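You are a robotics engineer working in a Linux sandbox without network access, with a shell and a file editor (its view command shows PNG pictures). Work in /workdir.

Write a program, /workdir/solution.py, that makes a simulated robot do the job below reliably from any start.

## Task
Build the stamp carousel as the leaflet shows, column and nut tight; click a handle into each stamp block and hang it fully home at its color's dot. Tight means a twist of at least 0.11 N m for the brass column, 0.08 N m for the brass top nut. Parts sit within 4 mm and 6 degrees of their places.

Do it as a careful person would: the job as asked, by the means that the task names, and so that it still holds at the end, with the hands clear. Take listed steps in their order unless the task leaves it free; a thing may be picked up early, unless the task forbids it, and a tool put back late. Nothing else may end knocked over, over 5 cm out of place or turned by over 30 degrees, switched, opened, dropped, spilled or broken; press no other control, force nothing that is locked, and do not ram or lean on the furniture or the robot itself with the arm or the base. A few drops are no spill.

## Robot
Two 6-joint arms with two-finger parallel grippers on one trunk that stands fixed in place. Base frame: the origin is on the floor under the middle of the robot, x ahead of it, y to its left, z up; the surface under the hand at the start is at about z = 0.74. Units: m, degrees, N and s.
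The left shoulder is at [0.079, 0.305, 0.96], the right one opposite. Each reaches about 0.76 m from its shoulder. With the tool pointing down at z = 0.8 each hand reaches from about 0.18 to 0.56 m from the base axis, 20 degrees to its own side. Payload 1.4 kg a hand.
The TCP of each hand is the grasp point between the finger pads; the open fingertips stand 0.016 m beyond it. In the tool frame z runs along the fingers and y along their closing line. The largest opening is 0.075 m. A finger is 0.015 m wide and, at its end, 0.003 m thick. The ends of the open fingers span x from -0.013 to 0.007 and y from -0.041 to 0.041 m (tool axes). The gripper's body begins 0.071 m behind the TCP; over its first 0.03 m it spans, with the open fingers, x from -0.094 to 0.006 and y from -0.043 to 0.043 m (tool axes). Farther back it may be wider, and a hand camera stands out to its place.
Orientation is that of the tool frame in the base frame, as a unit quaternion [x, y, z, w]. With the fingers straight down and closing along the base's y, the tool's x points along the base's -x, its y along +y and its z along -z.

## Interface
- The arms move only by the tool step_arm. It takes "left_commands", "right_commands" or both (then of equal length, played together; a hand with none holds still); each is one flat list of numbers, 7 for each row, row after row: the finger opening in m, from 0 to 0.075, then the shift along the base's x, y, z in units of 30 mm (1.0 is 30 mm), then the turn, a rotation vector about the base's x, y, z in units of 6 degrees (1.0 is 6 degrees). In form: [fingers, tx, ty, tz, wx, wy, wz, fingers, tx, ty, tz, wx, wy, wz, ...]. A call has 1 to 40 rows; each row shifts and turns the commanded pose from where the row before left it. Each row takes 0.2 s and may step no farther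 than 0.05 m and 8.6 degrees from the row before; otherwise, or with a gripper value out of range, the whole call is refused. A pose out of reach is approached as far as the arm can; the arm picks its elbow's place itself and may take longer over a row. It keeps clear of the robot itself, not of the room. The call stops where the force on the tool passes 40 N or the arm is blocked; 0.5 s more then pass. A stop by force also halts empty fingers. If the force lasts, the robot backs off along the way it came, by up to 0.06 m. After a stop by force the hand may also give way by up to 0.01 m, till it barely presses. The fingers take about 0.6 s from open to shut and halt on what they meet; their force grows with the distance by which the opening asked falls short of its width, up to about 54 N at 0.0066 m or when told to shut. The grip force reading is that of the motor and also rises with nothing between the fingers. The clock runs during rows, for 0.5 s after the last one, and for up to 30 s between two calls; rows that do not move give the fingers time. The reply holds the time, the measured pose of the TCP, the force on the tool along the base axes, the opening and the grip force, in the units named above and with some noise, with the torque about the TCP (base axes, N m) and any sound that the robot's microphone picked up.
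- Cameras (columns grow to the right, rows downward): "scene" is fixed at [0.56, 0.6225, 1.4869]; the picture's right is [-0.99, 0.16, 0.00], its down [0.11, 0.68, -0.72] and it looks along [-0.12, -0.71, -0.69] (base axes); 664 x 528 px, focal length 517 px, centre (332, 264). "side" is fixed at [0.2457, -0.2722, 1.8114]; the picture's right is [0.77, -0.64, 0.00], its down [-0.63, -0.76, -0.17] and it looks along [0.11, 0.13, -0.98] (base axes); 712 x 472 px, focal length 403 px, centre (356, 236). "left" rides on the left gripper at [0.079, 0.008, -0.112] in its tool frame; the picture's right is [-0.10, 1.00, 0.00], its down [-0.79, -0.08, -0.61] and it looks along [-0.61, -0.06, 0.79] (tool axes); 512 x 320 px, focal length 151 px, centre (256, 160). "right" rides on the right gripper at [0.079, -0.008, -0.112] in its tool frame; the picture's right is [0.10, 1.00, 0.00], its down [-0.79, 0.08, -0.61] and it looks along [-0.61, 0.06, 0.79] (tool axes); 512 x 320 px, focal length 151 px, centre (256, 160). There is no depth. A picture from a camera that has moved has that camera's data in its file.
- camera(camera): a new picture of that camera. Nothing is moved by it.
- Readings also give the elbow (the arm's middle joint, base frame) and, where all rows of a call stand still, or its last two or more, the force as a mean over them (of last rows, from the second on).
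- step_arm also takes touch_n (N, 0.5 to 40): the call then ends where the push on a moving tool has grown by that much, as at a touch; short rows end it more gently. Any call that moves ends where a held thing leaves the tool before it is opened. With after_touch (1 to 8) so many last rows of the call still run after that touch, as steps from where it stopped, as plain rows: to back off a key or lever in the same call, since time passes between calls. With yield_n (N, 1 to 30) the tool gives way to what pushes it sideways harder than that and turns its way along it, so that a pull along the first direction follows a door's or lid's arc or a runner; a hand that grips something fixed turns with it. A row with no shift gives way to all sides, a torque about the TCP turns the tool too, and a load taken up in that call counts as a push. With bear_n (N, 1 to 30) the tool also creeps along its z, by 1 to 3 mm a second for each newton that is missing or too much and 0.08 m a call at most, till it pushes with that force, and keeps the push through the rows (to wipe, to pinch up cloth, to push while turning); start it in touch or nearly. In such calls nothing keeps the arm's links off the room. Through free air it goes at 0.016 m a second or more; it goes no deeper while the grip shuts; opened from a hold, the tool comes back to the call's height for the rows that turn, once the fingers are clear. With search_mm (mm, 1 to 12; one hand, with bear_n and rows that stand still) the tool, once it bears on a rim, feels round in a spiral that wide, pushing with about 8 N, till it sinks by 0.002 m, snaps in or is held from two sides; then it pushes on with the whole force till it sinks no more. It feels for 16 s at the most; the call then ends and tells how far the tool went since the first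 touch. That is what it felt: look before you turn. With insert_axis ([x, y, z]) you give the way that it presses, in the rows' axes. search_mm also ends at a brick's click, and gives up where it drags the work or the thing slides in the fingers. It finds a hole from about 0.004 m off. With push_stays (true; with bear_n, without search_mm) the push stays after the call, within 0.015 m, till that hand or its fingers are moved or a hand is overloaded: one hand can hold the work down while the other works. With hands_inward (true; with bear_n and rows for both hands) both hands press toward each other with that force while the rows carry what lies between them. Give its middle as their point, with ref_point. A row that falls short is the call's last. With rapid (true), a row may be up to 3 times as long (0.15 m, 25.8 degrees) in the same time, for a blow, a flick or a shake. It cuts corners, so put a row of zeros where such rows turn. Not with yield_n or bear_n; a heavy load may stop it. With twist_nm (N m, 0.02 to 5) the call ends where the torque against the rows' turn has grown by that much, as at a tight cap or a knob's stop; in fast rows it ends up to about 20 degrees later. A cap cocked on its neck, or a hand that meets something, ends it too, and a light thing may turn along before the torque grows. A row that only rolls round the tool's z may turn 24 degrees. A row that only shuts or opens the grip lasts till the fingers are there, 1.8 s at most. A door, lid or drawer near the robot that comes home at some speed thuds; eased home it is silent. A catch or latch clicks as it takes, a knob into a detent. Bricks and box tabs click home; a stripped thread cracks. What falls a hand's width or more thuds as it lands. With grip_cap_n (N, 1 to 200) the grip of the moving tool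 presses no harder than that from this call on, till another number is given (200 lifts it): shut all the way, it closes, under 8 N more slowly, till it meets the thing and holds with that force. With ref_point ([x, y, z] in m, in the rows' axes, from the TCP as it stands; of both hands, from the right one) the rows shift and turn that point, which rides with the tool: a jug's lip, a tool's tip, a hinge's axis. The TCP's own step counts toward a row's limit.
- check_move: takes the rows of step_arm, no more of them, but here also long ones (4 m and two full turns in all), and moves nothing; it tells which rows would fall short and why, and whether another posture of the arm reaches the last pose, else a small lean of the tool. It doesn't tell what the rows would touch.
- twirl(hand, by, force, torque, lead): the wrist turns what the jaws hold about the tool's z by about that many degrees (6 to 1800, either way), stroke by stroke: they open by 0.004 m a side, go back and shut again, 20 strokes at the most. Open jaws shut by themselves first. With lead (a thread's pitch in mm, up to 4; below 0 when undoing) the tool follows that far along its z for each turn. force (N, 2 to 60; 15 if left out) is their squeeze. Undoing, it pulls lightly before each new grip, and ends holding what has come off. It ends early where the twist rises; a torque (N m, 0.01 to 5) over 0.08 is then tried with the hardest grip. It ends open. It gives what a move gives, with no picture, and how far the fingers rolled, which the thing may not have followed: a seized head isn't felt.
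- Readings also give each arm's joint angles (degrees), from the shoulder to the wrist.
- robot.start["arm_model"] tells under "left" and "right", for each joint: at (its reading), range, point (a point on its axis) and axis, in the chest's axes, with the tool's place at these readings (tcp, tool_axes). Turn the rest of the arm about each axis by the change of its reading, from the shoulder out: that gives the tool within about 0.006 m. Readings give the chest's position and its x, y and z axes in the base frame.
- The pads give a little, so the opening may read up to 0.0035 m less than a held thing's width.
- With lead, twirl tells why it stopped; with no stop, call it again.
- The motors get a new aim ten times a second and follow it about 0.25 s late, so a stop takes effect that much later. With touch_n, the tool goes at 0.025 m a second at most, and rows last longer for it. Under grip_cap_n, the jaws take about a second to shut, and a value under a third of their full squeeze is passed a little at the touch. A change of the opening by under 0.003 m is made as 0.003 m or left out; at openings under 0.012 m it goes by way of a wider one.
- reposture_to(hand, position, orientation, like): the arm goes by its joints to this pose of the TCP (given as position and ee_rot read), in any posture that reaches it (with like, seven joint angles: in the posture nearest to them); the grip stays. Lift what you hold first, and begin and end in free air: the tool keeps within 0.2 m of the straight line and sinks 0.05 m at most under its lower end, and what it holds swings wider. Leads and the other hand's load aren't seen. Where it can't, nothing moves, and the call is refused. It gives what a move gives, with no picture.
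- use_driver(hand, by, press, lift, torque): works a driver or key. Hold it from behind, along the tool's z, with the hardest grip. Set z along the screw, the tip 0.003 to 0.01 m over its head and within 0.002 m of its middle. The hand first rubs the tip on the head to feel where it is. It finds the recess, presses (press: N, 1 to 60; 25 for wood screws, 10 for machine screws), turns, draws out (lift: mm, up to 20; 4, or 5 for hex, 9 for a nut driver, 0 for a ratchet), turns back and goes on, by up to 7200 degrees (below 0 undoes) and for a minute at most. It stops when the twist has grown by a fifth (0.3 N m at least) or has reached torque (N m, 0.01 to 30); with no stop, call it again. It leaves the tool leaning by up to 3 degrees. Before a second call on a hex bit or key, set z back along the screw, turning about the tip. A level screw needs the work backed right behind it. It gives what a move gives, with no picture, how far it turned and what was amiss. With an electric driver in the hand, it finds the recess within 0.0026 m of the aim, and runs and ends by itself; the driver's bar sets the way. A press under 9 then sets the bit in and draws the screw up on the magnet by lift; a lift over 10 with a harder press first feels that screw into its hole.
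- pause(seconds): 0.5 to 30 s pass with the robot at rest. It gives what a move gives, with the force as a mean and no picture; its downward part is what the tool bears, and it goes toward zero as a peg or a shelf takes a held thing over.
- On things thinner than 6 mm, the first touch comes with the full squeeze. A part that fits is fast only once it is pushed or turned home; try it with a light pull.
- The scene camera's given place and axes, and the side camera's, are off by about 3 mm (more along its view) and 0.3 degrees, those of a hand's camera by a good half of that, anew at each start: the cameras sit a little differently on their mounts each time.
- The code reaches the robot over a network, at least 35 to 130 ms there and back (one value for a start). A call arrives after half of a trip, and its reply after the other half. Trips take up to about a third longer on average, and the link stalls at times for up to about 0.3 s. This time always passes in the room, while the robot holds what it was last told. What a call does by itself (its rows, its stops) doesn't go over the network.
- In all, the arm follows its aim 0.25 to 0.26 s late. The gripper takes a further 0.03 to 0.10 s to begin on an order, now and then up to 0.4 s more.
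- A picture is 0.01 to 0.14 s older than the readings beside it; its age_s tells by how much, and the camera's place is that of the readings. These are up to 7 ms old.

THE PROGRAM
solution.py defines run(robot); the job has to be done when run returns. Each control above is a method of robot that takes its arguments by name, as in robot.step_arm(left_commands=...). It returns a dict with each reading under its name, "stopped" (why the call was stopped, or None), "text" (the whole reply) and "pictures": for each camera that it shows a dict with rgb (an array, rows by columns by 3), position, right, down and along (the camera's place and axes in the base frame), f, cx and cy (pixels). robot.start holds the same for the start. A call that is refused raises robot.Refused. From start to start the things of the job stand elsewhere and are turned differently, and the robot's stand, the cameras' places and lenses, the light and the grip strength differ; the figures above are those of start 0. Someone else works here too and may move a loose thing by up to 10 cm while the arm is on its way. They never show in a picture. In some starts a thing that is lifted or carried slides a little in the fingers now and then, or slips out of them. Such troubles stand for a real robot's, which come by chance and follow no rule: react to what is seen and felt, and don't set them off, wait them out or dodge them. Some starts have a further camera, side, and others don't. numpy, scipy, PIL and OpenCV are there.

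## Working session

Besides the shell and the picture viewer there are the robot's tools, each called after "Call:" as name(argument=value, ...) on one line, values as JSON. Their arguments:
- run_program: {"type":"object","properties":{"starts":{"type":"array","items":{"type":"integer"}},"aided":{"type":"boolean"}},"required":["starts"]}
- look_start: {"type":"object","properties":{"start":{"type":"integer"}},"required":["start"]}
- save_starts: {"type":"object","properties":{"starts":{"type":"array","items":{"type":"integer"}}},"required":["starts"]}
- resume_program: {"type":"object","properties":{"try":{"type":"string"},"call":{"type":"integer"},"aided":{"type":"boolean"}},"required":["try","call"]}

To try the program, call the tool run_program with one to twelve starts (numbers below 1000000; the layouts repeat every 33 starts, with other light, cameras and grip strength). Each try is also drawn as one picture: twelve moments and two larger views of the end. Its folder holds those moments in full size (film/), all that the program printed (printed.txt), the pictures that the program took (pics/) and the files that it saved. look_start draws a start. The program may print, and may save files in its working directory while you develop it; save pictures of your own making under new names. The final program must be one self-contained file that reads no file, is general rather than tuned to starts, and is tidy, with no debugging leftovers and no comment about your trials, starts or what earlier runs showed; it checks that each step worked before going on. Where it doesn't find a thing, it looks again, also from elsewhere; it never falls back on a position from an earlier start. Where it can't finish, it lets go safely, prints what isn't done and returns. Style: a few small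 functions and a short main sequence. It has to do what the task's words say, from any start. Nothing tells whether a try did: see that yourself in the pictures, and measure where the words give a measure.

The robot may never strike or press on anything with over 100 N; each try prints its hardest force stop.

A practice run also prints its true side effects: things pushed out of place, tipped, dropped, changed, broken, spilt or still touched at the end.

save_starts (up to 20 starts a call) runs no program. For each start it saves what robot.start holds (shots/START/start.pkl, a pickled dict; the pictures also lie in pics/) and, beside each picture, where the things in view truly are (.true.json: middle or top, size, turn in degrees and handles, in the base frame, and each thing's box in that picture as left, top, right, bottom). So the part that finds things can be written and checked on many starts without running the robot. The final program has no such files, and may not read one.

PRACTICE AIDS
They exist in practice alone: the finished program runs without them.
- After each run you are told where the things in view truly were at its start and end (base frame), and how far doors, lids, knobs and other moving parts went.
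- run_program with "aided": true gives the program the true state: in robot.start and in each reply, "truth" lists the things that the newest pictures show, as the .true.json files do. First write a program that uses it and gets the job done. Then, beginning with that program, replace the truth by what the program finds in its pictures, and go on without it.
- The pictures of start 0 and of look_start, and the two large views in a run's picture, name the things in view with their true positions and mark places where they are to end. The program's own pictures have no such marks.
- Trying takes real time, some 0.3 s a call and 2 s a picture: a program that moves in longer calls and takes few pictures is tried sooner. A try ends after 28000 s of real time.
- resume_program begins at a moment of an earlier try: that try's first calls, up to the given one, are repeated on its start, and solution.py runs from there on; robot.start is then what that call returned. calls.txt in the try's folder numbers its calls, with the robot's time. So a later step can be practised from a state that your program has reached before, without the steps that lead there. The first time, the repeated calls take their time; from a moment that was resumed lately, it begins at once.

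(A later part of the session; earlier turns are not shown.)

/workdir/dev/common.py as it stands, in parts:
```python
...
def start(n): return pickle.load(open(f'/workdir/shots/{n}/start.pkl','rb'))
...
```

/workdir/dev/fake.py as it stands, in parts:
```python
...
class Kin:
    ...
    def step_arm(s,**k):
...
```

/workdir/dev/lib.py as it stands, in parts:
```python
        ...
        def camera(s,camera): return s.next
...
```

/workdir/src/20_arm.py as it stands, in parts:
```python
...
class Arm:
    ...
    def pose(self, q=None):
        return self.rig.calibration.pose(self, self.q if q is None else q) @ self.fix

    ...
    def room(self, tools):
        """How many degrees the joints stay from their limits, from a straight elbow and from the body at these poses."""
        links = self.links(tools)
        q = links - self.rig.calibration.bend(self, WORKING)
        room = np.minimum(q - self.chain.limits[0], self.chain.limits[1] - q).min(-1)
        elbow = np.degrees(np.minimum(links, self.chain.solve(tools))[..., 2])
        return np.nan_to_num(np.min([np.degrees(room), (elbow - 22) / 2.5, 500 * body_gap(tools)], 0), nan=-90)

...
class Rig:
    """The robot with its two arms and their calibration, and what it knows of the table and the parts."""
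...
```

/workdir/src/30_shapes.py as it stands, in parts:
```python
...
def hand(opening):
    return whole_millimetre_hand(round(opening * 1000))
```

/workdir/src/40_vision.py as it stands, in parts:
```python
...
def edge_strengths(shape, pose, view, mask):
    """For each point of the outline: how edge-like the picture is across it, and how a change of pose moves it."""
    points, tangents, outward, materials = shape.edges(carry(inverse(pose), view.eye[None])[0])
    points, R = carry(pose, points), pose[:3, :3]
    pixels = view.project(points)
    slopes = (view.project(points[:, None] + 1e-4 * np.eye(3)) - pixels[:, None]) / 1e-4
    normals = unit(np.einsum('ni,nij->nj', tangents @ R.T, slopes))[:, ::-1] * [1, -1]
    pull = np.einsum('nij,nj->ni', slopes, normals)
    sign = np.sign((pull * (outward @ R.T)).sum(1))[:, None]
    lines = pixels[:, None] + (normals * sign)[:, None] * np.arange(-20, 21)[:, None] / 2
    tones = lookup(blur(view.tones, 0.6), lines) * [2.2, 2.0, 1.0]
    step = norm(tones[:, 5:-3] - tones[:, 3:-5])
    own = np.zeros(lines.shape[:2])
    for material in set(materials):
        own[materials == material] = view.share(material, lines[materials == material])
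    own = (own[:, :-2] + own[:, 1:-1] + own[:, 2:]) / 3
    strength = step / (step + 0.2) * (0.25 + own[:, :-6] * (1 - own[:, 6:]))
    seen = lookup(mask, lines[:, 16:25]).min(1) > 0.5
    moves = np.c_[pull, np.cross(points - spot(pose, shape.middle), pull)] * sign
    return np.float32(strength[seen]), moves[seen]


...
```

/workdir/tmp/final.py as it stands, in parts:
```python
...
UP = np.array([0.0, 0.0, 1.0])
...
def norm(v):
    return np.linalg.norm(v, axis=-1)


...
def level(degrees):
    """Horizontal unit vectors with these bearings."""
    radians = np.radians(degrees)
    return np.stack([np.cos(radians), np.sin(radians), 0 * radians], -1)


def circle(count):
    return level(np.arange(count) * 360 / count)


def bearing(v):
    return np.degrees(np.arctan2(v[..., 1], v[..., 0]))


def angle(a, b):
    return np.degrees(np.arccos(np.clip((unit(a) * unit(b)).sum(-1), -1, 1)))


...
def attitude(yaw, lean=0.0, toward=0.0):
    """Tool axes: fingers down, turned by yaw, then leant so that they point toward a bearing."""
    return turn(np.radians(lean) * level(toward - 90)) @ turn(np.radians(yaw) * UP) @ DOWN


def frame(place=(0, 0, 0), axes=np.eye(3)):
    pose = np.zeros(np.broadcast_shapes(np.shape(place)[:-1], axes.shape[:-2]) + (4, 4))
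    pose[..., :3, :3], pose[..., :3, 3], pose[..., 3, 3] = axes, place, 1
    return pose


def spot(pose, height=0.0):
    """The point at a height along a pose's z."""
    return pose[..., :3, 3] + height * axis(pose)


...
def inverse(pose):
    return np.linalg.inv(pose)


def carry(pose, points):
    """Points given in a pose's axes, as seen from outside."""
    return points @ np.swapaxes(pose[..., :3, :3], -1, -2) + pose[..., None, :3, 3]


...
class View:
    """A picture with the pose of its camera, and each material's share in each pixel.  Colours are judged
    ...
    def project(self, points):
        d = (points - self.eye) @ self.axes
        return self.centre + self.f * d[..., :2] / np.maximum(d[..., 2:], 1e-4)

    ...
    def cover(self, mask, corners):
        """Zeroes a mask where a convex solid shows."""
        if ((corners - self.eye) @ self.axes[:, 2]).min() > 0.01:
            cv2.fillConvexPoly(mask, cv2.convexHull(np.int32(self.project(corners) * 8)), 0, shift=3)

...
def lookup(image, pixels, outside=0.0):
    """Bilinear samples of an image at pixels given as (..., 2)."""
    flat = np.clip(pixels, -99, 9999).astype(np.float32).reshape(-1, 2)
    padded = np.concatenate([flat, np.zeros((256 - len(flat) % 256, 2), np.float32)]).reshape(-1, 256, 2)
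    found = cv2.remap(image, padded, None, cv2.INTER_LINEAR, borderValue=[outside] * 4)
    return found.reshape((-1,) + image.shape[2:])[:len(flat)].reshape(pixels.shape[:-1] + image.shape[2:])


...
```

View /workdir/runs/036_start209/film.png

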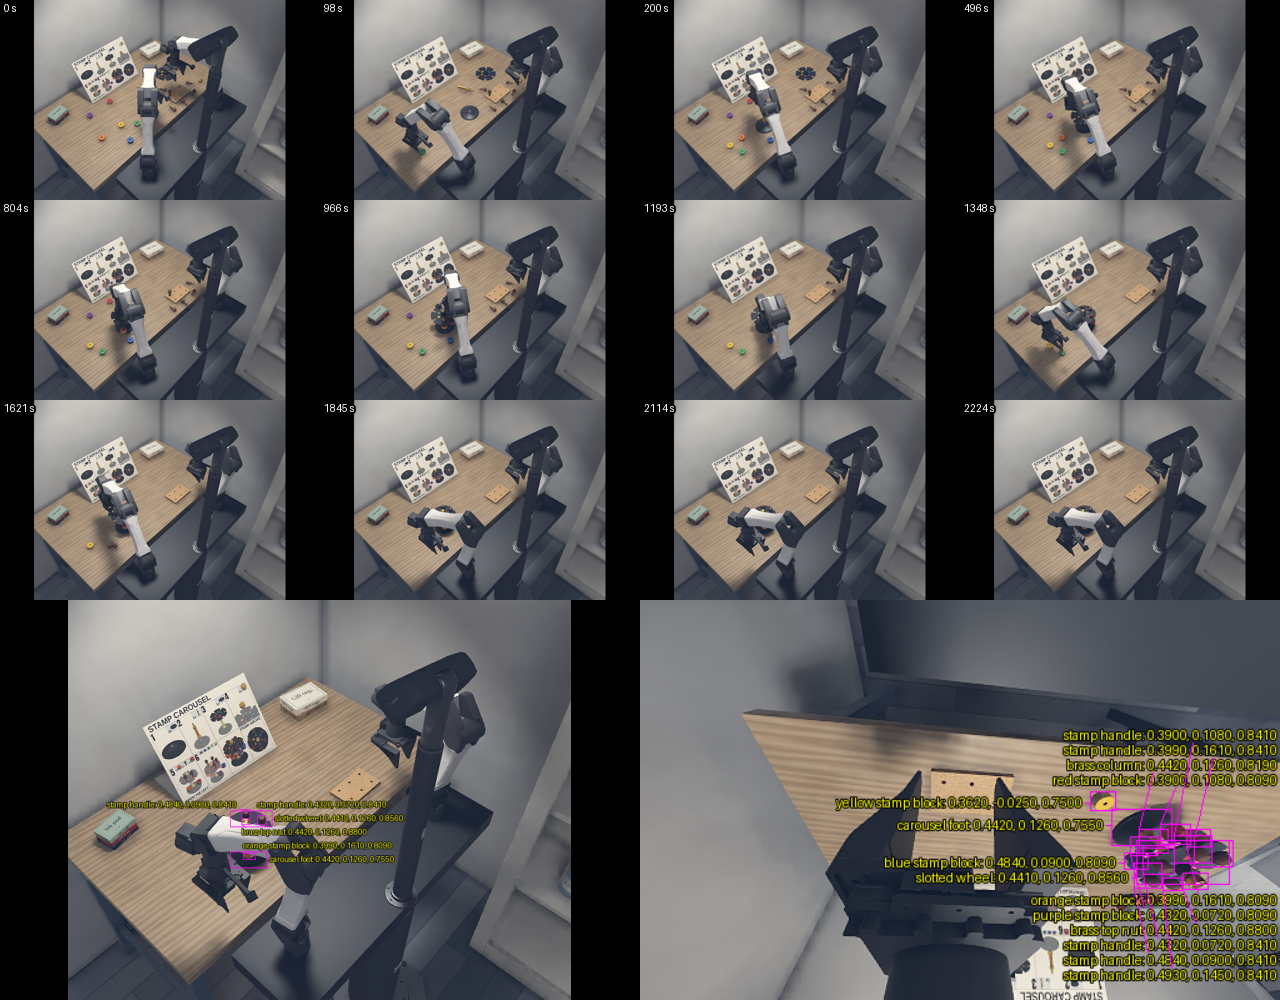

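```bash
cd /workdir; python dev/pics.py 036_start209 list 1718 1850; grep -c . runs/036_start209/calls.txt; ls runs/036_start209/film
```

```text
1008:1718 1009:1719 1010:1720 1011:1721 1012:1723 1013:1727 1014:1729 1015:1729:L 1016:1733 1017:1733:L 1018:1735 1019:1735:L 1020:1738 1021:1738:L 1022:1742 1023:1744 1024:1744:R 1025:1747 1026:1747:R 1027:1751 1028:1751:R 1029:1755 1030:1755:R 1031:1759 1032:1759:S 1033:1777 1034:1777:R 1035:1779 1036:1779:R 1037:1781 1038:1782 1039:1783 1040:1784 1041:1785 1042:1787 1043:1788:R 1044:1789 1045:1789:R 1046:1791 1047:1792 1048:1794 1049:1796 1050:1796:R 1051:1808 1052:1809 1053:1813 1054:1815 1055:1815:L 1056:1818 1057:1818:L 1058:1821 1059:1821:L 1060:1824 1061:1824:L 1062:1829 1063:1831 1064:1831:R 1065:1834 1066:1834:R 1067:1836 1068:1836:R 1069:1840 1070:1840:R 1071:1844 1072:1844:S
1233
00_0s.png
01_98s.png
02_200s.png
03_496s.png
04_804s.png
05_966s.png
06_1193s.png
07_1348s.png
08_1621s.png
09_1845s.png
10_2114s.png
11_2224s.png
```

```bash
cd /workdir; SC=280,250,170 python dev/pics.py 036_start209 982 985 986 990 1003 1015 1017 1019 1021 1024 1028 1032 1034 1045 1050
```

```text
(no output)
```

View /workdir/tmp/n1.png

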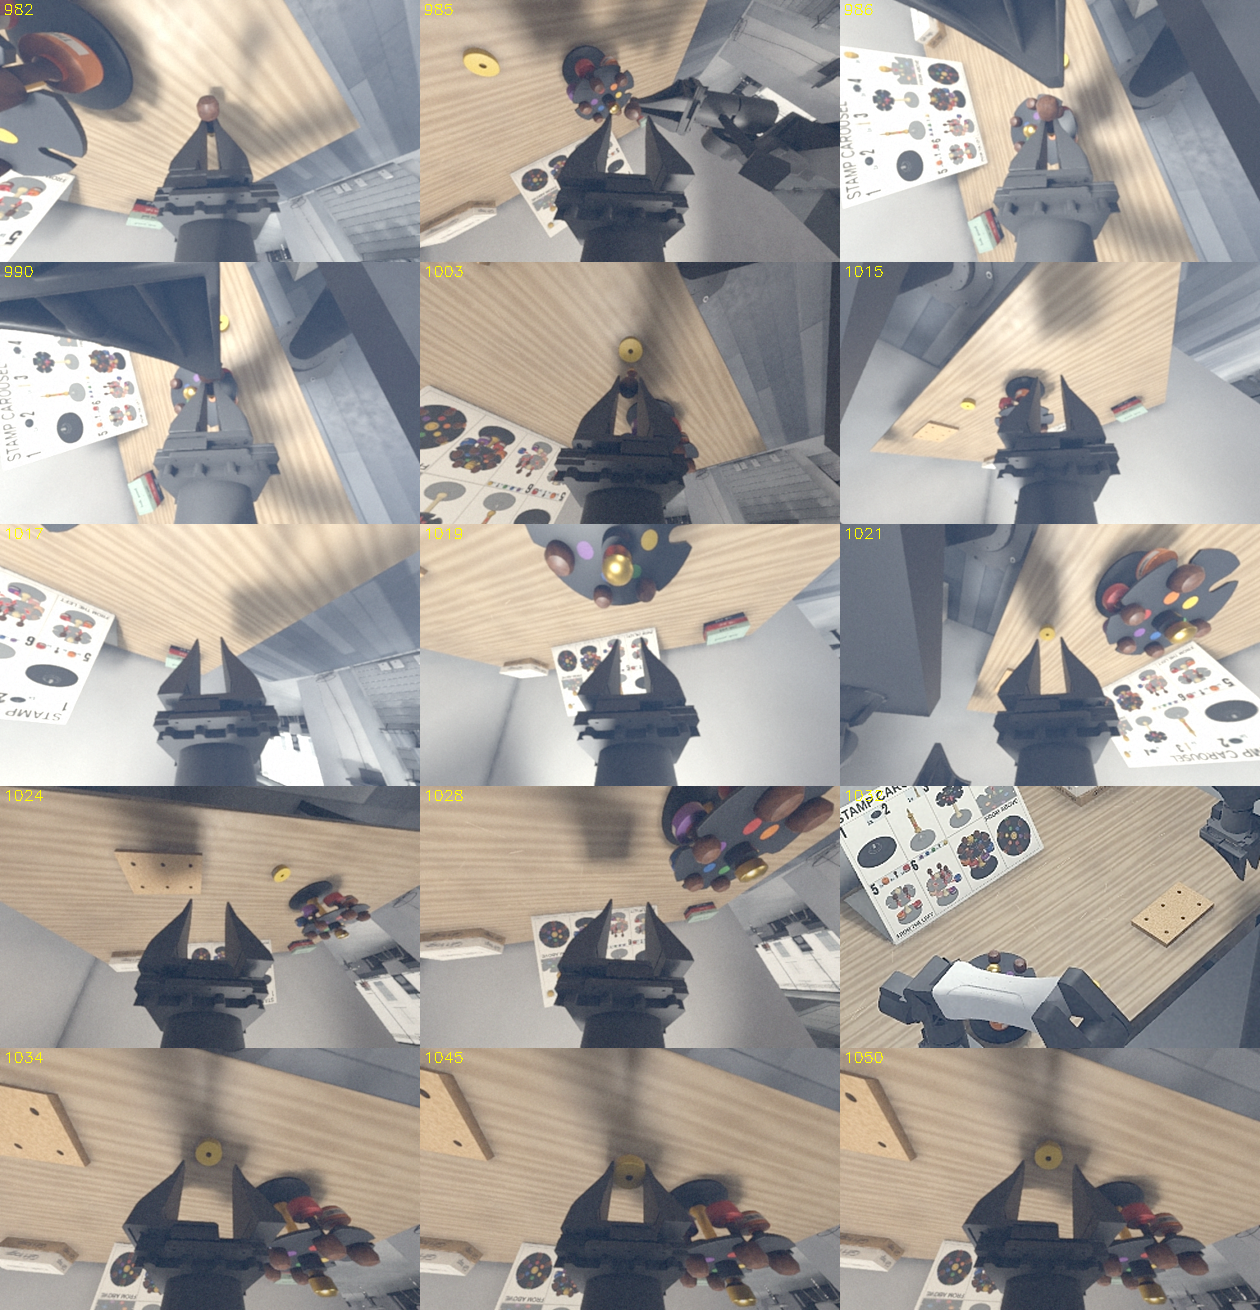

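```bash
cd /workdir; Z=70 python dev/pics.py 036_start209 982 985 986 989 990 1003; grep -h -B3 "left the tool" runs/03[3-5]*/notes.txt | grep -v "^--" | cut -c1-120 | awk '/TROUBLE/{print prev" || "substr($0,13,45)} {prev=$0}' | head -40
```

```text
  #327 meas wheel sc 0.67 d[0.3 -1.2 -0.7] r0.6 at [682.3 -525.8 737.6] true-[-2.5 -1.9 -2.4] tilt 0.9/0  || right arm stopped: stopped in row 6 (right ha
#679 t=1530 seat R red block || right arm stopped: stopped in row 8 (right ha
  #569 meas handle sc 0.37 d[-0.1 0.3 -0.1] r1.5 at [307.5 -379.7 752.8] true-[1.3 -5.1 0.4] tilt 90.9/90  || right arm stopped: stopped in row 7 (right ha
  #808 meas handle sc 0.39 d[-0.2 1.8 -0.2] r6.7 at [303.5 -356.8 742.1] true-[0.5 -5.4 -1.8] tilt 76.1/82  || thing is in the way of the right hand
TROUBLE something is in the way of the right hand || right arm stopped: stopped in row 6 (right ha
#76 t=140 hand_over column || right arm stopped: stopped in row 11 (right h
#727 t=1457 hand_over handle || right arm stopped: stopped in row 32 (right h
#1028 t=1948 hand_over handle || left arm stopped: stopped in row 1 (right han
  #1058 meas handle sc 0.46 d[0.4 0.3 0.0] r1.7 at [482.4 -306.5 773.7] true-[-0.7 2.0 0.1] tilt 115.3/115  || right arm stopped: stopped in row 7 (right ha
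  #228 meas nut sc 0.33 d[-0.6 0.7 -0.1] r0.1 at [254.1 27.0 739.6] true-[0.1 -1.0 -0.4] tilt 0.0/0  || left arm stopped: stopped in row 6 (left hand
#310 t=695 hand_over handle || right arm stopped: stopped in row 8 (right ha
#475 t=956 hand_over handle || right arm stopped: stopped in row 5 (right ha
#849 t=1602 hand_over handle || left arm stopped: stopped in row 30 (left han
#732 t=1320 hand_over handle || right arm stopped: stopped in row 6 (right ha
#79 t=147 hand_over column || right arm stopped: stopped in row 10 (right h
#654 t=1224 hand_over handle || right arm stopped: stopped in row 10 (right h
#614 t=1127 hand_over handle || right arm stopped: stopped in row 6 (right ha
   peck [1.6 0.8 0.0] [1.6 1.2 2.5] [ 0.5 -0.4  5.3] || handle does not go in
#889 t=1650 put L || left arm stopped: stopped in row 35 (left han
#925 t=1732 hand_over handle || right arm stopped: stopped in row 5 (right ha
```

View /workdir/tmp/n1.png

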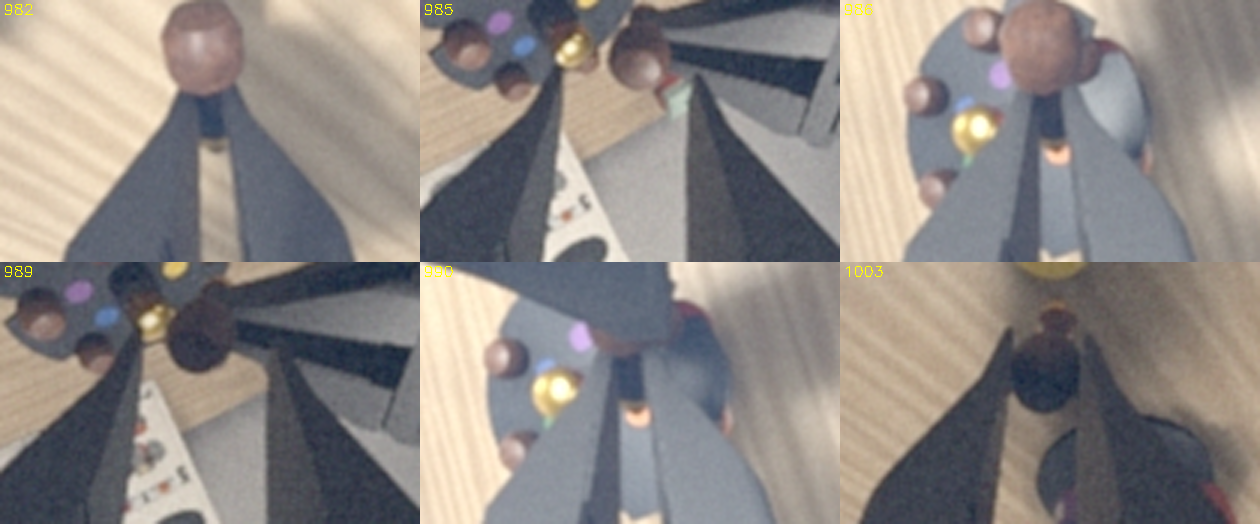

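```bash
cd /workdir; W=630 N=2 SC=280,210,200 python dev/pics.py 036_start209 1019 1024 1026 1028 1030 1032; cat dev/x18.py | head -30; python dev/x18.py 2>&1 | tail -24 | cut -c1-200
```

```text
from lib import *
# paths in calls that lost the load
for run in sorted(os.listdir('/workdir/runs')):
    if run[:3] not in('033','034','035','031'): continue
    prev=None
    for j,(nm,k,x) in enumerate(readlog(run)):
        if nm=='step_arm' and 'left the tool' in (x['stopped'] or ''):
            h='left' if 'left_commands' in k else 'right'; c=np.reshape(k[h+'_commands'],(-1,7)); P=np.array(prev[h+'_position'])+np.cumsum(c[:,1:4]*.03,0)
            r=int(x['stopped'].split('row ')[1].split()[0]); v=np.diff(np.vstack([prev[h+'_position'],P]),axis=0)/0.2
            print(run,j,h[0],'w%.0f'%(prev[h+'_grip_width']*1e3),'row',r,'/',len(c),'start z %.0f top %.0f'%(prev[h+'_position'][2]*1e3,P[:r,2].max()*1e3),'z(r-4..r)',(P[max(r-5,0):r,2]*1e3).round().astype(int),'vxy %.2f'%norm(v[max(r-3,0),:2]),'end',(np.array(x[h+'_position'])*1e3).round().astype(int),*[l[7:] for l in x['text'].split('\n') if l.startswith('heard')])
        if nm!='camera' and isinstance(x,dict): prev=x
031_start13 677 r w15 row 8 / 15 start z 801 top 834 z(r-4..r) [806 812 817 825 834] vxy 0.08 end [ 354 -121  837]
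031_start31 840 l w37 row 7 / 7 start z 761 top 801 z(r-4..r) [776 786 794 799 801] vxy 0.00 end [418 514 799]
031_start4 225 r w27 row 4 / 28 start z 797 top 891 z(r-4..r) [806 825 854 891] vxy 0.02 end [ 595 -352  900]
031_start4 405 r w15 row 21 / 21 start z 798 top 915 z(r-4..r) [915 885 867 854 847] vxy 0.04 end [381 -55 856] thud, thud
031_start4 642 l w23 row 6 / 14 start z 910 top 919 z(r-4..r) [916 918 918 919 918] vxy 0.07 end [387 346 915]
033_start14 334 r w26 row 6 / 6 start z 768 top 827 z(r-4..r) [796 808 817 824 827] vxy 0.00 end [ 681 -525  815]
033_start14 680 r w24 row 8 / 24 start z 835 top 934 z(r-4..r) [874 888 903 919 934] vxy 0.14 end [ 412 -257  919]
033_start16 575 r w15 row 7 / 7 start z 759 top 804 z(r-4..r) [778 789 796 801 804] vxy 0.00 end [ 294 -386  800]
033_start16 812 r w19 row 6 / 8 start z 773 top 822 z(r-4..r) [787 794 804 814 822] vxy 0.00 end [ 294 -378  794]
033_start23 77 r w17 row 11 / 34 start z 798 top 843 z(r-4..r) [823 819 815 815 814] vxy 0.04 end [ 570 -172  842] thud
033_start23 728 r w15 row 32 / 32 start z 801 top 888 z(r-4..r) [873 876 880 885 888] vxy 0.06 end [494 -23 897] thud, thud
033_start32 1030 l w44 row 1 / 26 start z 951 top 956 z(r-4..r) [956] vxy 0.02 end [219 340 951]
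033_start32 1063 r w15 row 7 / 7 start z 779 top 827 z(r-4..r) [802 812 820 825 827] vxy 0.00 end [ 478 -305  819]
034_start18 232 l w24 row 6 / 6 start z 759 top 808 z(r-4..r) [778 788 798 805 808] vxy 0.00 end [250  30 799]
034_start26 311 r w15 row 8 / 11 start z 799 top 831 z(r-4..r) [796 797 805 816 831] vxy 0.12 end [ 296 -144  822]
034_start29 69 r w27 row 1 / 1 start z 760 top 760 z(r-4..r) [760] vxy 0.00 end [ 649 -183  769]
035_start136 476 r w15 row 5 / 29 start z 802 top 833 z(r-4..r) [808 821 833 827 821] vxy 0.01 end [ 289 -116  827]
035_start138 850 l w15 row 30 / 30 start z 798 top 843 z(r-4..r) [829 830 833 836 837] vxy 0.07 end [587 -50 853]
035_start144 733 r w15 row 6 / 20 start z 800 top 801 z(r-4..r) [792 794 795 798 801] vxy 0.06 end [ 538 -197  814]
035_start155 80 r w17 row 10 / 24 start z 802 top 841 z(r-4..r) [815 821 827 834 841] vxy 0.13 end [557 -41 847] thud
035_start155 655 r w15 row 10 / 13 start z 803 top 839 z(r-4..r) [814 820 825 832 839] vxy 0.13 end [ 420 -320  844]
035_start157 615 r w15 row 6 / 14 start z 797 top 830 z(r-4..r) [820 830 823 819 818] vxy 0.03 end [331 -70 824]
035_start164 890 l w24 row 35 / 36 start z 847 top 1023 z(r-4..r) [947 911 874 846 828] vxy 0.04 end [486 303 849] thud, thud
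035_start164 926 r w15 row 5 / 12 start z 798 top 833 z(r-4..r) [805 819 833 823 820] vxy 0.06 end [ 426 -311  829]
```

View /workdir/tmp/n1.png

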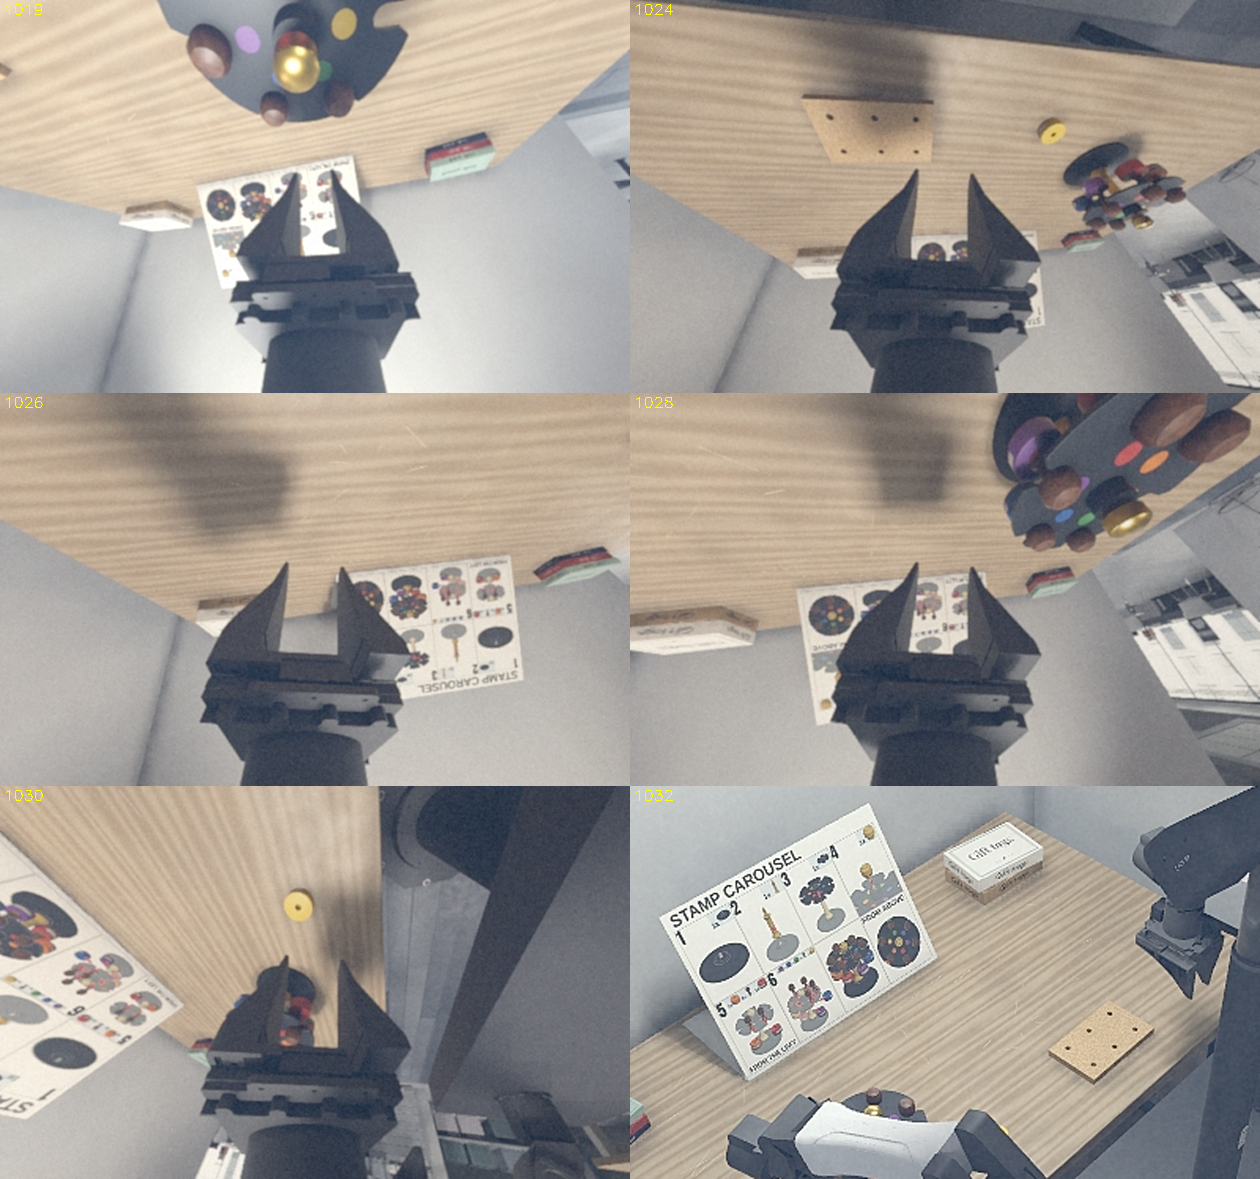

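```bash
cd /workdir; cat > solution.py <<'EOF'
import numpy as np
def run(robot):
    def tell(tag, r):
        print(tag, r['time_s'], r['right_position'], r['right_ee_rot'], r['right_ft_force'], r['right_grip_width'], r['right_gripper_force'], r['stopped'], [l for l in r['text'].split('\n') if 'heard' in l])
    def look():
        seen = []
        for c in ('right', 'scene'):
            seen += [(t['name'], t['centre'], t['tilt'], t['yaw']) for t in robot.camera(camera=c)['truth'] if ('handle' in t['name'] and abs(t['centre'][2] - 0.841) > 0.003 or 'yellow' in t['name'])]
        print('   ', seen[:3])
    tell('start', robot.start); look()
    for d in ([0, 0, 0.05], [0.1, 0.1, 0], [0, 0, -0.05]):
        r = robot.step_arm(right_commands=[0, *d, 0, 0, 0] * 3); tell('move', r); look()
EOF
```

```text
(no output)
```

Call:
resume_program(try="036_start209", call=1007, aided=true)

```text
start 209: the program ran to its end; ended at 1721 s after 11 calls; force stops 0; side effects: wj handle is still touched; picture: runs/037_start209/film.png
truly, at the start (base frame, m): carousel foot middle [0.398, -0.054, 0.755], turned 148.0 degrees; slotted wheel middle [0.575, -0.413, 0.751], turned -141.0 degrees; red stamp block middle [0.663, 0.062, 0.75], turned -157.0 degrees; orange stamp block middle [0.47, 0.291, 0.75], turned -18.0 degrees; yellow stamp block middle [0.456, 0.146, 0.75], turned 68.0 degrees; green stamp block middle [0.389, 0.069, 0.75], turned -91.0 degrees; blue stamp block middle [0.329, 0.185, 0.75], turned 30.0 degrees; purple stamp block middle [0.667, 0.231, 0.75], turned 170.0 degrees; brass column middle [0.564, -0.19, 0.754], turned -161.0 degrees; brass top nut middle [0.329, -0.518, 0.752], turned -160.0 degrees; stamp handle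 middle [0.307, -0.179, 0.752], turned -2.0 degrees; stamp handle middle [0.279, -0.272, 0.752], turned 84.0 degrees; stamp handle middle [0.294, -0.389, 0.752], turned 106.0 degrees; stamp handle middle [0.475, -0.267, 0.752], turned 27.0 degrees; stamp handle middle [0.398, -0.255, 0.774], turned -45.0 degrees; stamp handle middle [0.37, -0.449, 0.752], turned -147.0 degrees
truly, at the end (base frame, m): carousel foot middle [0.442, 0.126, 0.755], turned -101.0 degrees; slotted wheel middle [0.441, 0.126, 0.856], turned -70.0 degrees; red stamp block middle [0.39, 0.108, 0.809], turned 119.0 degrees; orange stamp block middle [0.399, 0.161, 0.809], turned -60.0 degrees; yellow stamp block middle [0.358, -0.039, 0.751], turned 28.0 degrees; green stamp block middle [0.493, 0.145, 0.809], turned -102.0 degrees; blue stamp block middle [0.484, 0.09, 0.809], turned 62.0 degrees; purple stamp block middle [0.432, 0.072, 0.809], turned 68.0 degrees; brass column middle [0.442, 0.126, 0.819], turned -117.0 degrees; brass top nut middle [0.442, 0.126, 0.88], turned 5.0 degrees; stamp handle middle [0.432, 0.072, 0.841], turned -18.0 degrees; stamp handle middle [0.484, 0.09, 0.841], turned 169.0 degrees; stamp handle middle [0.493, 0.145, 0.841], turned -124.0 degrees; stamp handle middle [0.399, 0.161, 0.841], turned 7.0 degrees; stamp handle middle [0.39, 0.108, 0.841], turned -99.0 degrees; stamp handle middle [0.379, -0.034, 0.79], turned -6.0 degrees
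start 1717.3 [0.3575, -0.0452, 0.8258] [-0.343, 0.938, -0.043, -0.016] [-0.7, -0.5, 2.4] 0.0226 51.9 None []
    [('yellow stamp block', [0.358, -0.039, 0.75], 0, 28.0), ('stamp handle', [0.368, -0.044, 0.791], 4, -6.0), ('yellow stamp block', [0.358, -0.039, 0.75], 0, 28.0)]
move 1718.7 [0.358, -0.0451, 0.826] [-0.343, 0.938, -0.043, -0.015] [0.1, -0.3, -0.2] 0.0226 52.0 None []
    [('yellow stamp block', [0.358, -0.039, 0.75], 0, 28.0), ('stamp handle', [0.368, -0.044, 0.791], 4, -6.0), ('yellow stamp block', [0.358, -0.039, 0.75], 0, 28.0)]
move 1719.9 [0.3684, -0.0359, 0.828] [-0.342, 0.939, -0.041, -0.009] [-1.7, -1.9, -0.6] 0.0224 52.4 None []
    [('yellow stamp block', [0.358, -0.039, 0.75], 0, 28.0), ('stamp handle', [0.38, -0.034, 0.793], 3, -6.0), ('yellow stamp block', [0.358, -0.039, 0.75], 0, 28.0)]
move 1721.2 [0.3684, -0.0354, 0.8257] [-0.343, 0.939, -0.041, -0.01] [-0.8, -1.7, 2.3] 0.0224 52.2 None []
    [('yellow stamp block', [0.358, -0.039, 0.751], 0, 28.0), ('stamp handle', [0.379, -0.034, 0.79], 3, -6.0), ('yellow stamp block', [0.358, -0.039, 0.751], 0, 28.0)]
```

```bash
cd /workdir; cp old/final_036.py solution.py; for f in runs/03[1345]*/notes.txt; do awk -v f=$f '/===== check the stamps/{p=1} p&&/hanging/{n++; if($3<0.35||$NF>58) s=s" "$2":"$3":"$NF} p&&/pick|TROUBLE|down r/{s=s" ["$0"]"} END{if(s) print f, n, substr(s,1,200)}' $f; done; cat dev/fake.py | head -60
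```

```text
runs/035_start144/notes.txt 7  [#1314 t=2321 down r 53.2 l [368.  181.7 876.9] lean 1 yaw -45 F [-3.5, 3.1, -0.9] Tz -0.01 w 0.0232  heard: snap]
runs/035_start162/notes.txt 7  [#1430 t=2408 down r 51.3 l [364.8 175.5 876.9] lean 0 yaw -45 F [-3.2, 1.8, -1.5] Tz -0.03 w 0.0232  heard: snap]
"""kinematic stand-in: python dev/fake.py N...  (planner + control flow only)"""
exec(open("/workdir/dev/lib.py").read())
import builtins
VERB=os.environ.get('V')
def note(*a):
    if VERB: print(*a)
def show(*a): pass
def mm(v): return str(np.round(np.array(v)*1000,1))
def holdstr(h): return 's%.0f t%d o%.0f c%.1f' % (h.height * 1000, h.tilt, h.opening * 1000, h.cost)
SLACK=SLACK*1e-3; STIFFNESS=STIFFNESS*1e3
class Kin:
    Refused=KeyError
    def __init__(s,start): s.start=start; s.state={k:v for k,v in start.items() if k!='pictures'}; s.t=0; s.n=0; s.strokes=0; s.worst=(1,'')
    def step_arm(s,**k):
        s.n+=1; stopped=None
        for arm in s.rig.arms:
            if arm.name+'_commands' not in k: continue
            rows=np.reshape(k[arm.name+'_commands'],(-1,7)); T=arm.chain.pose(arm.q); s.t+=0.2*len(rows)+0.6
            for r in rows:
                T=nudged(T,np.r_[r[1:4]*.03,np.radians(r[4:]*6)]); q=arm.chain.solve(T)
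                if np.isnan(q).any() or (q<arm.chain.limits[0]).any() or (q>arm.chain.limits[1]).any(): print('   OUT OF RANGE',arm.name,s.step,np.degrees(q).round(0)); break
            if 'twist_nm' in k: s.strokes+=1
            s.state[arm.name+'_ft_torque']=[0,0,0.4*(s.strokes>=8)]
            j=np.zeros(7); j[JOINTS]=np.degrees(q); n=arm.name
            s.state.update({n+'_joint angles':j,n+'_position':spot(T),n+'_ee_rot':Rotation.from_matrix(T[:3,:3]).as_quat(),n+'_grip_width':rows[-1,0] if rows[-1,0]>0 else s.w})
        return dict(s.state,stopped=stopped,text='heard: snap')
def look(arm):
    class V: eye=carry(arm.pose(),np.array([[.079,0,-.112]]))[0]
    return V
Arm.look=look; Rig.scene=lambda s:None
def measured(rig,part,views,least=0): return True
def survey(rig): park(rig)
look_everywhere=survey
def check_hanging(rig,stamp,views): stamp.pose=frame(slot(the(rig,'wheel'),stamp.shape.material,HOME)); stamp.built=stamp.sure=True
_close=close
def close(arm,w,f=200): arm.rig.robot.w=w; _close(arm,w)
def peck(arm,tool,carrying,above): arm.line(frame(-UP*0.008*(above<0.01))@tool); arm.rig.robot.strokes=0; arm.rig.robot.t+=12
_route=route
def route(rig,part,goal):
    t=time.process_time(); r=_route(rig,part,goal); note('    route',part.kind,part.middle.round(2),'%.1f'%r[0],' | '.join(a.name[0].upper()+' '+holdstr(h) for a,h in r[1]),'%.1fs'%(time.process_time()-t)); COST[id(r[1])]=r[0]; return r
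COST={}; _take=take
def take(part,steps):
    OUT.append(part.kind.split()[0][:3]+('S' if 'stamp' in part.kind else '')+':'+''.join(a.name[0].upper() for a,h in steps)+'%.0f'%COST[id(steps)]); return _take(part,steps)
def world(n):
    st=start(n); k=Kin(st); rig=k.rig=Rig(k); rig.calibration.state[:]=0
    if os.path.exists(f'/workdir/tmp/w{n}.pkl') and n!=7:
        d,P=pickle.load(open(f'/workdir/tmp/w{n}.pkl','rb')); rig.table=object.__new__(Table); rig.table.__dict__=d; rig.parts=[Part(k,p) for k,p,s in P]
    else:
        rig.parts=[Part(p.kind,p.pose) for p in tparts(n,[t for t in truth(n) if 'rack' not in t['name']])]
        V=[View(st['pictures'][c]) for c in ('scene','side') if c in st['pictures']]; rig.table=tb=Table(V); tb.bare|=GRID[...,0]<0.6; tb.note_clutter(rig.parts)
    return rig
for n in map(int,sys.argv[1:]):
    rig=world(n); OUT=[]; t=time.process_time()
    if os.environ.get('FAR'): a=unit(level(-69.5)-UP*0.026); the(rig,'column').pose=frame(np.array([.729,-.156,.7535])-a*0.0585,swing(UP,a))
    for name,step in steps():
        rig.robot.step=name; note(name)
        try: step(rig)
        except Trouble as e:
            OUT.append(f'**{name}: {e}**')
            if 'stamp' not in name and 'handle' not in name: break
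```

```bash
cd /workdir; for r in 035_start144 035_start162; do sed -n '/===== check the stamps/,$p' runs/$r/notes.txt | cut -c1-150 | head -12; grep -m6 "hanging" runs/$r/notes.txt | cut -c1-60; done; cat > dev/y5.py <<'EOF'
from lib import *
# which outlooks show the whole wheel?
st=start(0)
class R: start=st; Refused=Exception
rig=Rig(R()); arm=rig.left
pic=st['pictures']['left']; T0=arm.chain.pose(arm.q); v=View(pic); cam=inverse(T0)@frame(v.eye,v.axes)
for site in ([0.41,0.15],[0.37,0.2],[0.45,0.12]):
    c=np.array([*site,0.86]); ahead=bearing(c-arm.chain.root); out=[]
    for yaw,lean,back,up in product((-40,0,40),(0,10,20,30),(-0.02,0,0.03,0.06),(0.06,0.08,0.1,0.12)):
        T=frame(c-level(ahead+yaw)*back+UP*up,attitude(ahead+yaw,lean,ahead)); room=arm.room(T)
        if room<3: continue
        C=T@cam; v.eye,v.axes=spot(C),C[:3,:3]; m=np.ones((320,512),np.float32)
        for p in hand(0.045).pieces: v.cover(m,carry(T,p))
        pts=np.vstack([c+circle(24)*r+UP*z for r,z in ((0.068,0),(0.076,-0.012),(0.042,0))]); vis=lookup(m,v.project(pts)).mean()
        out.append((round(vis,2),yaw,lean,back,up,round(float(room)),round(float(norm(v.eye-c)),2),round(float(angle(v.eye-c,UP)))))
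    for y in (-40,0,40): print(site,*sorted([o for o in out if o[1]==y],key=lambda o:(-o[0],-o[5]))[:4])
EOF
python dev/y5.py | sed 's/np.float32//g'
```

```text
===== check the stamps call 1287 t 2255.3
  #1307 meas wheel sc 0.76 d[-0.8 0.1 0.4] r0.9 at [407.5 139.3 845.8] true-[-1.5 1.3 0.8] tilt 0.0/0 
   hanging red 0.84 [-1.4 1.4 0.6] r 54.1
   hanging orange 0.82 [0.7 1.1 0.9] r 54.1
   hanging yellow 0.78 [1.1 3.8 0.3] r 57.2
   hanging green 0.73 [0.5 0.7 0.1] r 55.8
   hanging blue 0.83 [1.3 0.4 0.1] r 56.4
   hanging purple 0.79 [-0.5 -1.1 0.5] r 55.4
#1314 t=2321 down r 53.2 l [368.  181.7 876.9] lean 1 yaw -45 F [-3.5, 3.1, -0.9] Tz -0.01 w 0.0232  heard: snap
  #1320 meas wheel sc 0.47 d[0.6 -1.0 -0.1] r0.6 at [408.2 138.2 845.7] true-[-0.8 0.2 0.7] tilt 0.0/0 
   hanging yellow 0.65 [-0.7 -0.1 0.0] r 55.4
CHECKPOINT 17 call 1320
   hanging orange 0.75 [0.5 0.8 0.0] r 54.4
   hanging red 0.64 [-1.3 0.4 0.0] r 55.2
   hanging purple 0.67 [-0.6 0.1 0.0] r 54.5
   hanging blue 0.93 [-0.0 -0.0 0.0] r 55.0
   hanging green 0.55 [-1.6 0.7 0.0] r 55.0
   hanging yellow 0.63 [0.2 1.6 0.0] r 56.1
===== check the stamps call 1403 t 2337.2
  #1423 meas wheel sc 0.45 d[0.1 1.8 0.2] r1.0 at [405.0 136.2 845.5] true-[-0.0 1.2 0.5] tilt 0.0/0 
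   hanging red 0.79 [-2.4 -3.0 0.3] r 54.7
   hanging orange 0.77 [-3.3 -1.1 0.1] r 53.1
   hanging yellow 0.69 [-0.6 0.1 0.1] r 54.5
   hanging green 0.77 [0.5 -0.4 0.3] r 55.6
   hanging blue 0.80 [1.2 -0.9 0.6] r 55.5
   hanging purple 0.78 [0.0 -3.0 0.4] r 55.8
#1430 t=2408 down r 51.3 l [364.8 175.5 876.9] lean 0 yaw -45 F [-3.2, 1.8, -1.5] Tz -0.03 w 0.0232  heard: snap
  #1436 meas wheel sc 0.53 d[1.0 -2.0 -0.1] r0.8 at [405.9 134.2 845.4] true-[0.9 0.2 0.4] tilt 0.0/0 
   hanging red 0.79 [1.5 2.1 0.0] r 55.4
CHECKPOINT 17 call 1436
   hanging orange 0.80 [0.6 1.2 0.0] r 56.4
   hanging red 0.81 [-0.5 0.5 0.0] r 55.7
   hanging purple 0.89 [0.7 -1.9 0.1] r 54.8
   hanging blue 0.68 [1.2 -1.2 0.0] r 55.8
   hanging green 0.87 [0.1 0.5 0.0] r 54.8
   hanging yellow 0.92 [0.1 0.9 -0.0] r 55.4
[0.41, 0.15] ((1.0), -40, 30, 0, 0.08, 36, 0.19, 38) ((1.0), -40, 30, 0.03, 0.1, 36, 0.22, 41) ((1.0), -40, 30, 0.03, 0.12, 35, 0.24, 38) ((1.0), -40, 20, 0, 0.08, 31, 0.2, 33)
[0.41, 0.15] ((1.0), 0, 30, 0.06, 0.08, 40, 0.23, 53) ((1.0), 0, 30, 0.06, 0.1, 38, 0.24, 50) ((1.0), 0, 30, 0.03, 0.08, 37, 0.21, 48) ((1.0), 0, 30, 0.06, 0.12, 37, 0.26, 46)
[0.41, 0.15] ((1.0), 40, 30, 0.06, 0.12, 37, 0.26, 44) ((1.0), 40, 30, 0.03, 0.1, 36, 0.22, 42) ((1.0), 40, 30, 0.03, 0.12, 35, 0.24, 39) ((1.0), 40, 20, 0.03, 0.12, 30, 0.25, 34)
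[0.37, 0.2] ((1.0), -40, 30, 0.03, 0.1, 41, 0.22, 41) ((1.0), -40, 30, 0.06, 0.12, 41, 0.26, 43) ((1.0), -40, 30, 0, 0.08, 40, 0.19, 38) ((1.0), -40, 30, 0.03, 0.12, 39, 0.24, 38)
[0.37, 0.2] ((1.0), 0, 30, 0.03, 0.08, 39, 0.21, 48) ((1.0), 0, 30, 0.03, 0.1, 39, 0.22, 44) ((1.0), 0, 30, 0.03, 0.12, 38, 0.24, 41) ((1.0), 0, 20, 0.03, 0.1, 36, 0.23, 39)
[0.37, 0.2] ((1.0), 40, 30, 0.03, 0.1, 41, 0.22, 42) ((1.0), 40, 30, 0.06, 0.12, 41, 0.26, 44) ((1.0), 40, 30, 0.03, 0.12, 39, 0.24, 39) ((1.0), 40, 20, 0, 0.1, 35, 0.21, 31)
[0.45, 0.12] ((1.0), -40, 30, 0.03, 0.1, 32, 0.22, 41) ((1.0), -40, 30, 0, 0.08, 31, 0.19, 38) ((1.0), -40, 30, 0.03, 0.12, 30, 0.24, 38) ((1.0), -40, 20, 0.03, 0.12, 25, 0.25, 34)
[0.45, 0.12] ((1.0), 0, 30, 0.06, 0.08, 36, 0.23, 53) ((1.0), 0, 30, 0.03, 0.06, 34, 0.19, 53) ((1.0), 0, 30, 0.06, 0.1, 34, 0.24, 50) ((1.0), 0, 30, 0.03, 0.08, 33, 0.21, 48)
[0.45, 0.12] ((1.0), 40, 30, 0.03, 0.1, 32, 0.22, 42) ((1.0), 40, 30, 0.06, 0.12, 32, 0.26, 44) ((1.0), 40, 30, 0.03, 0.12, 30, 0.24, 39) ((1.0), 40, 20, 0.03, 0.12, 25, 0.25, 34)
```

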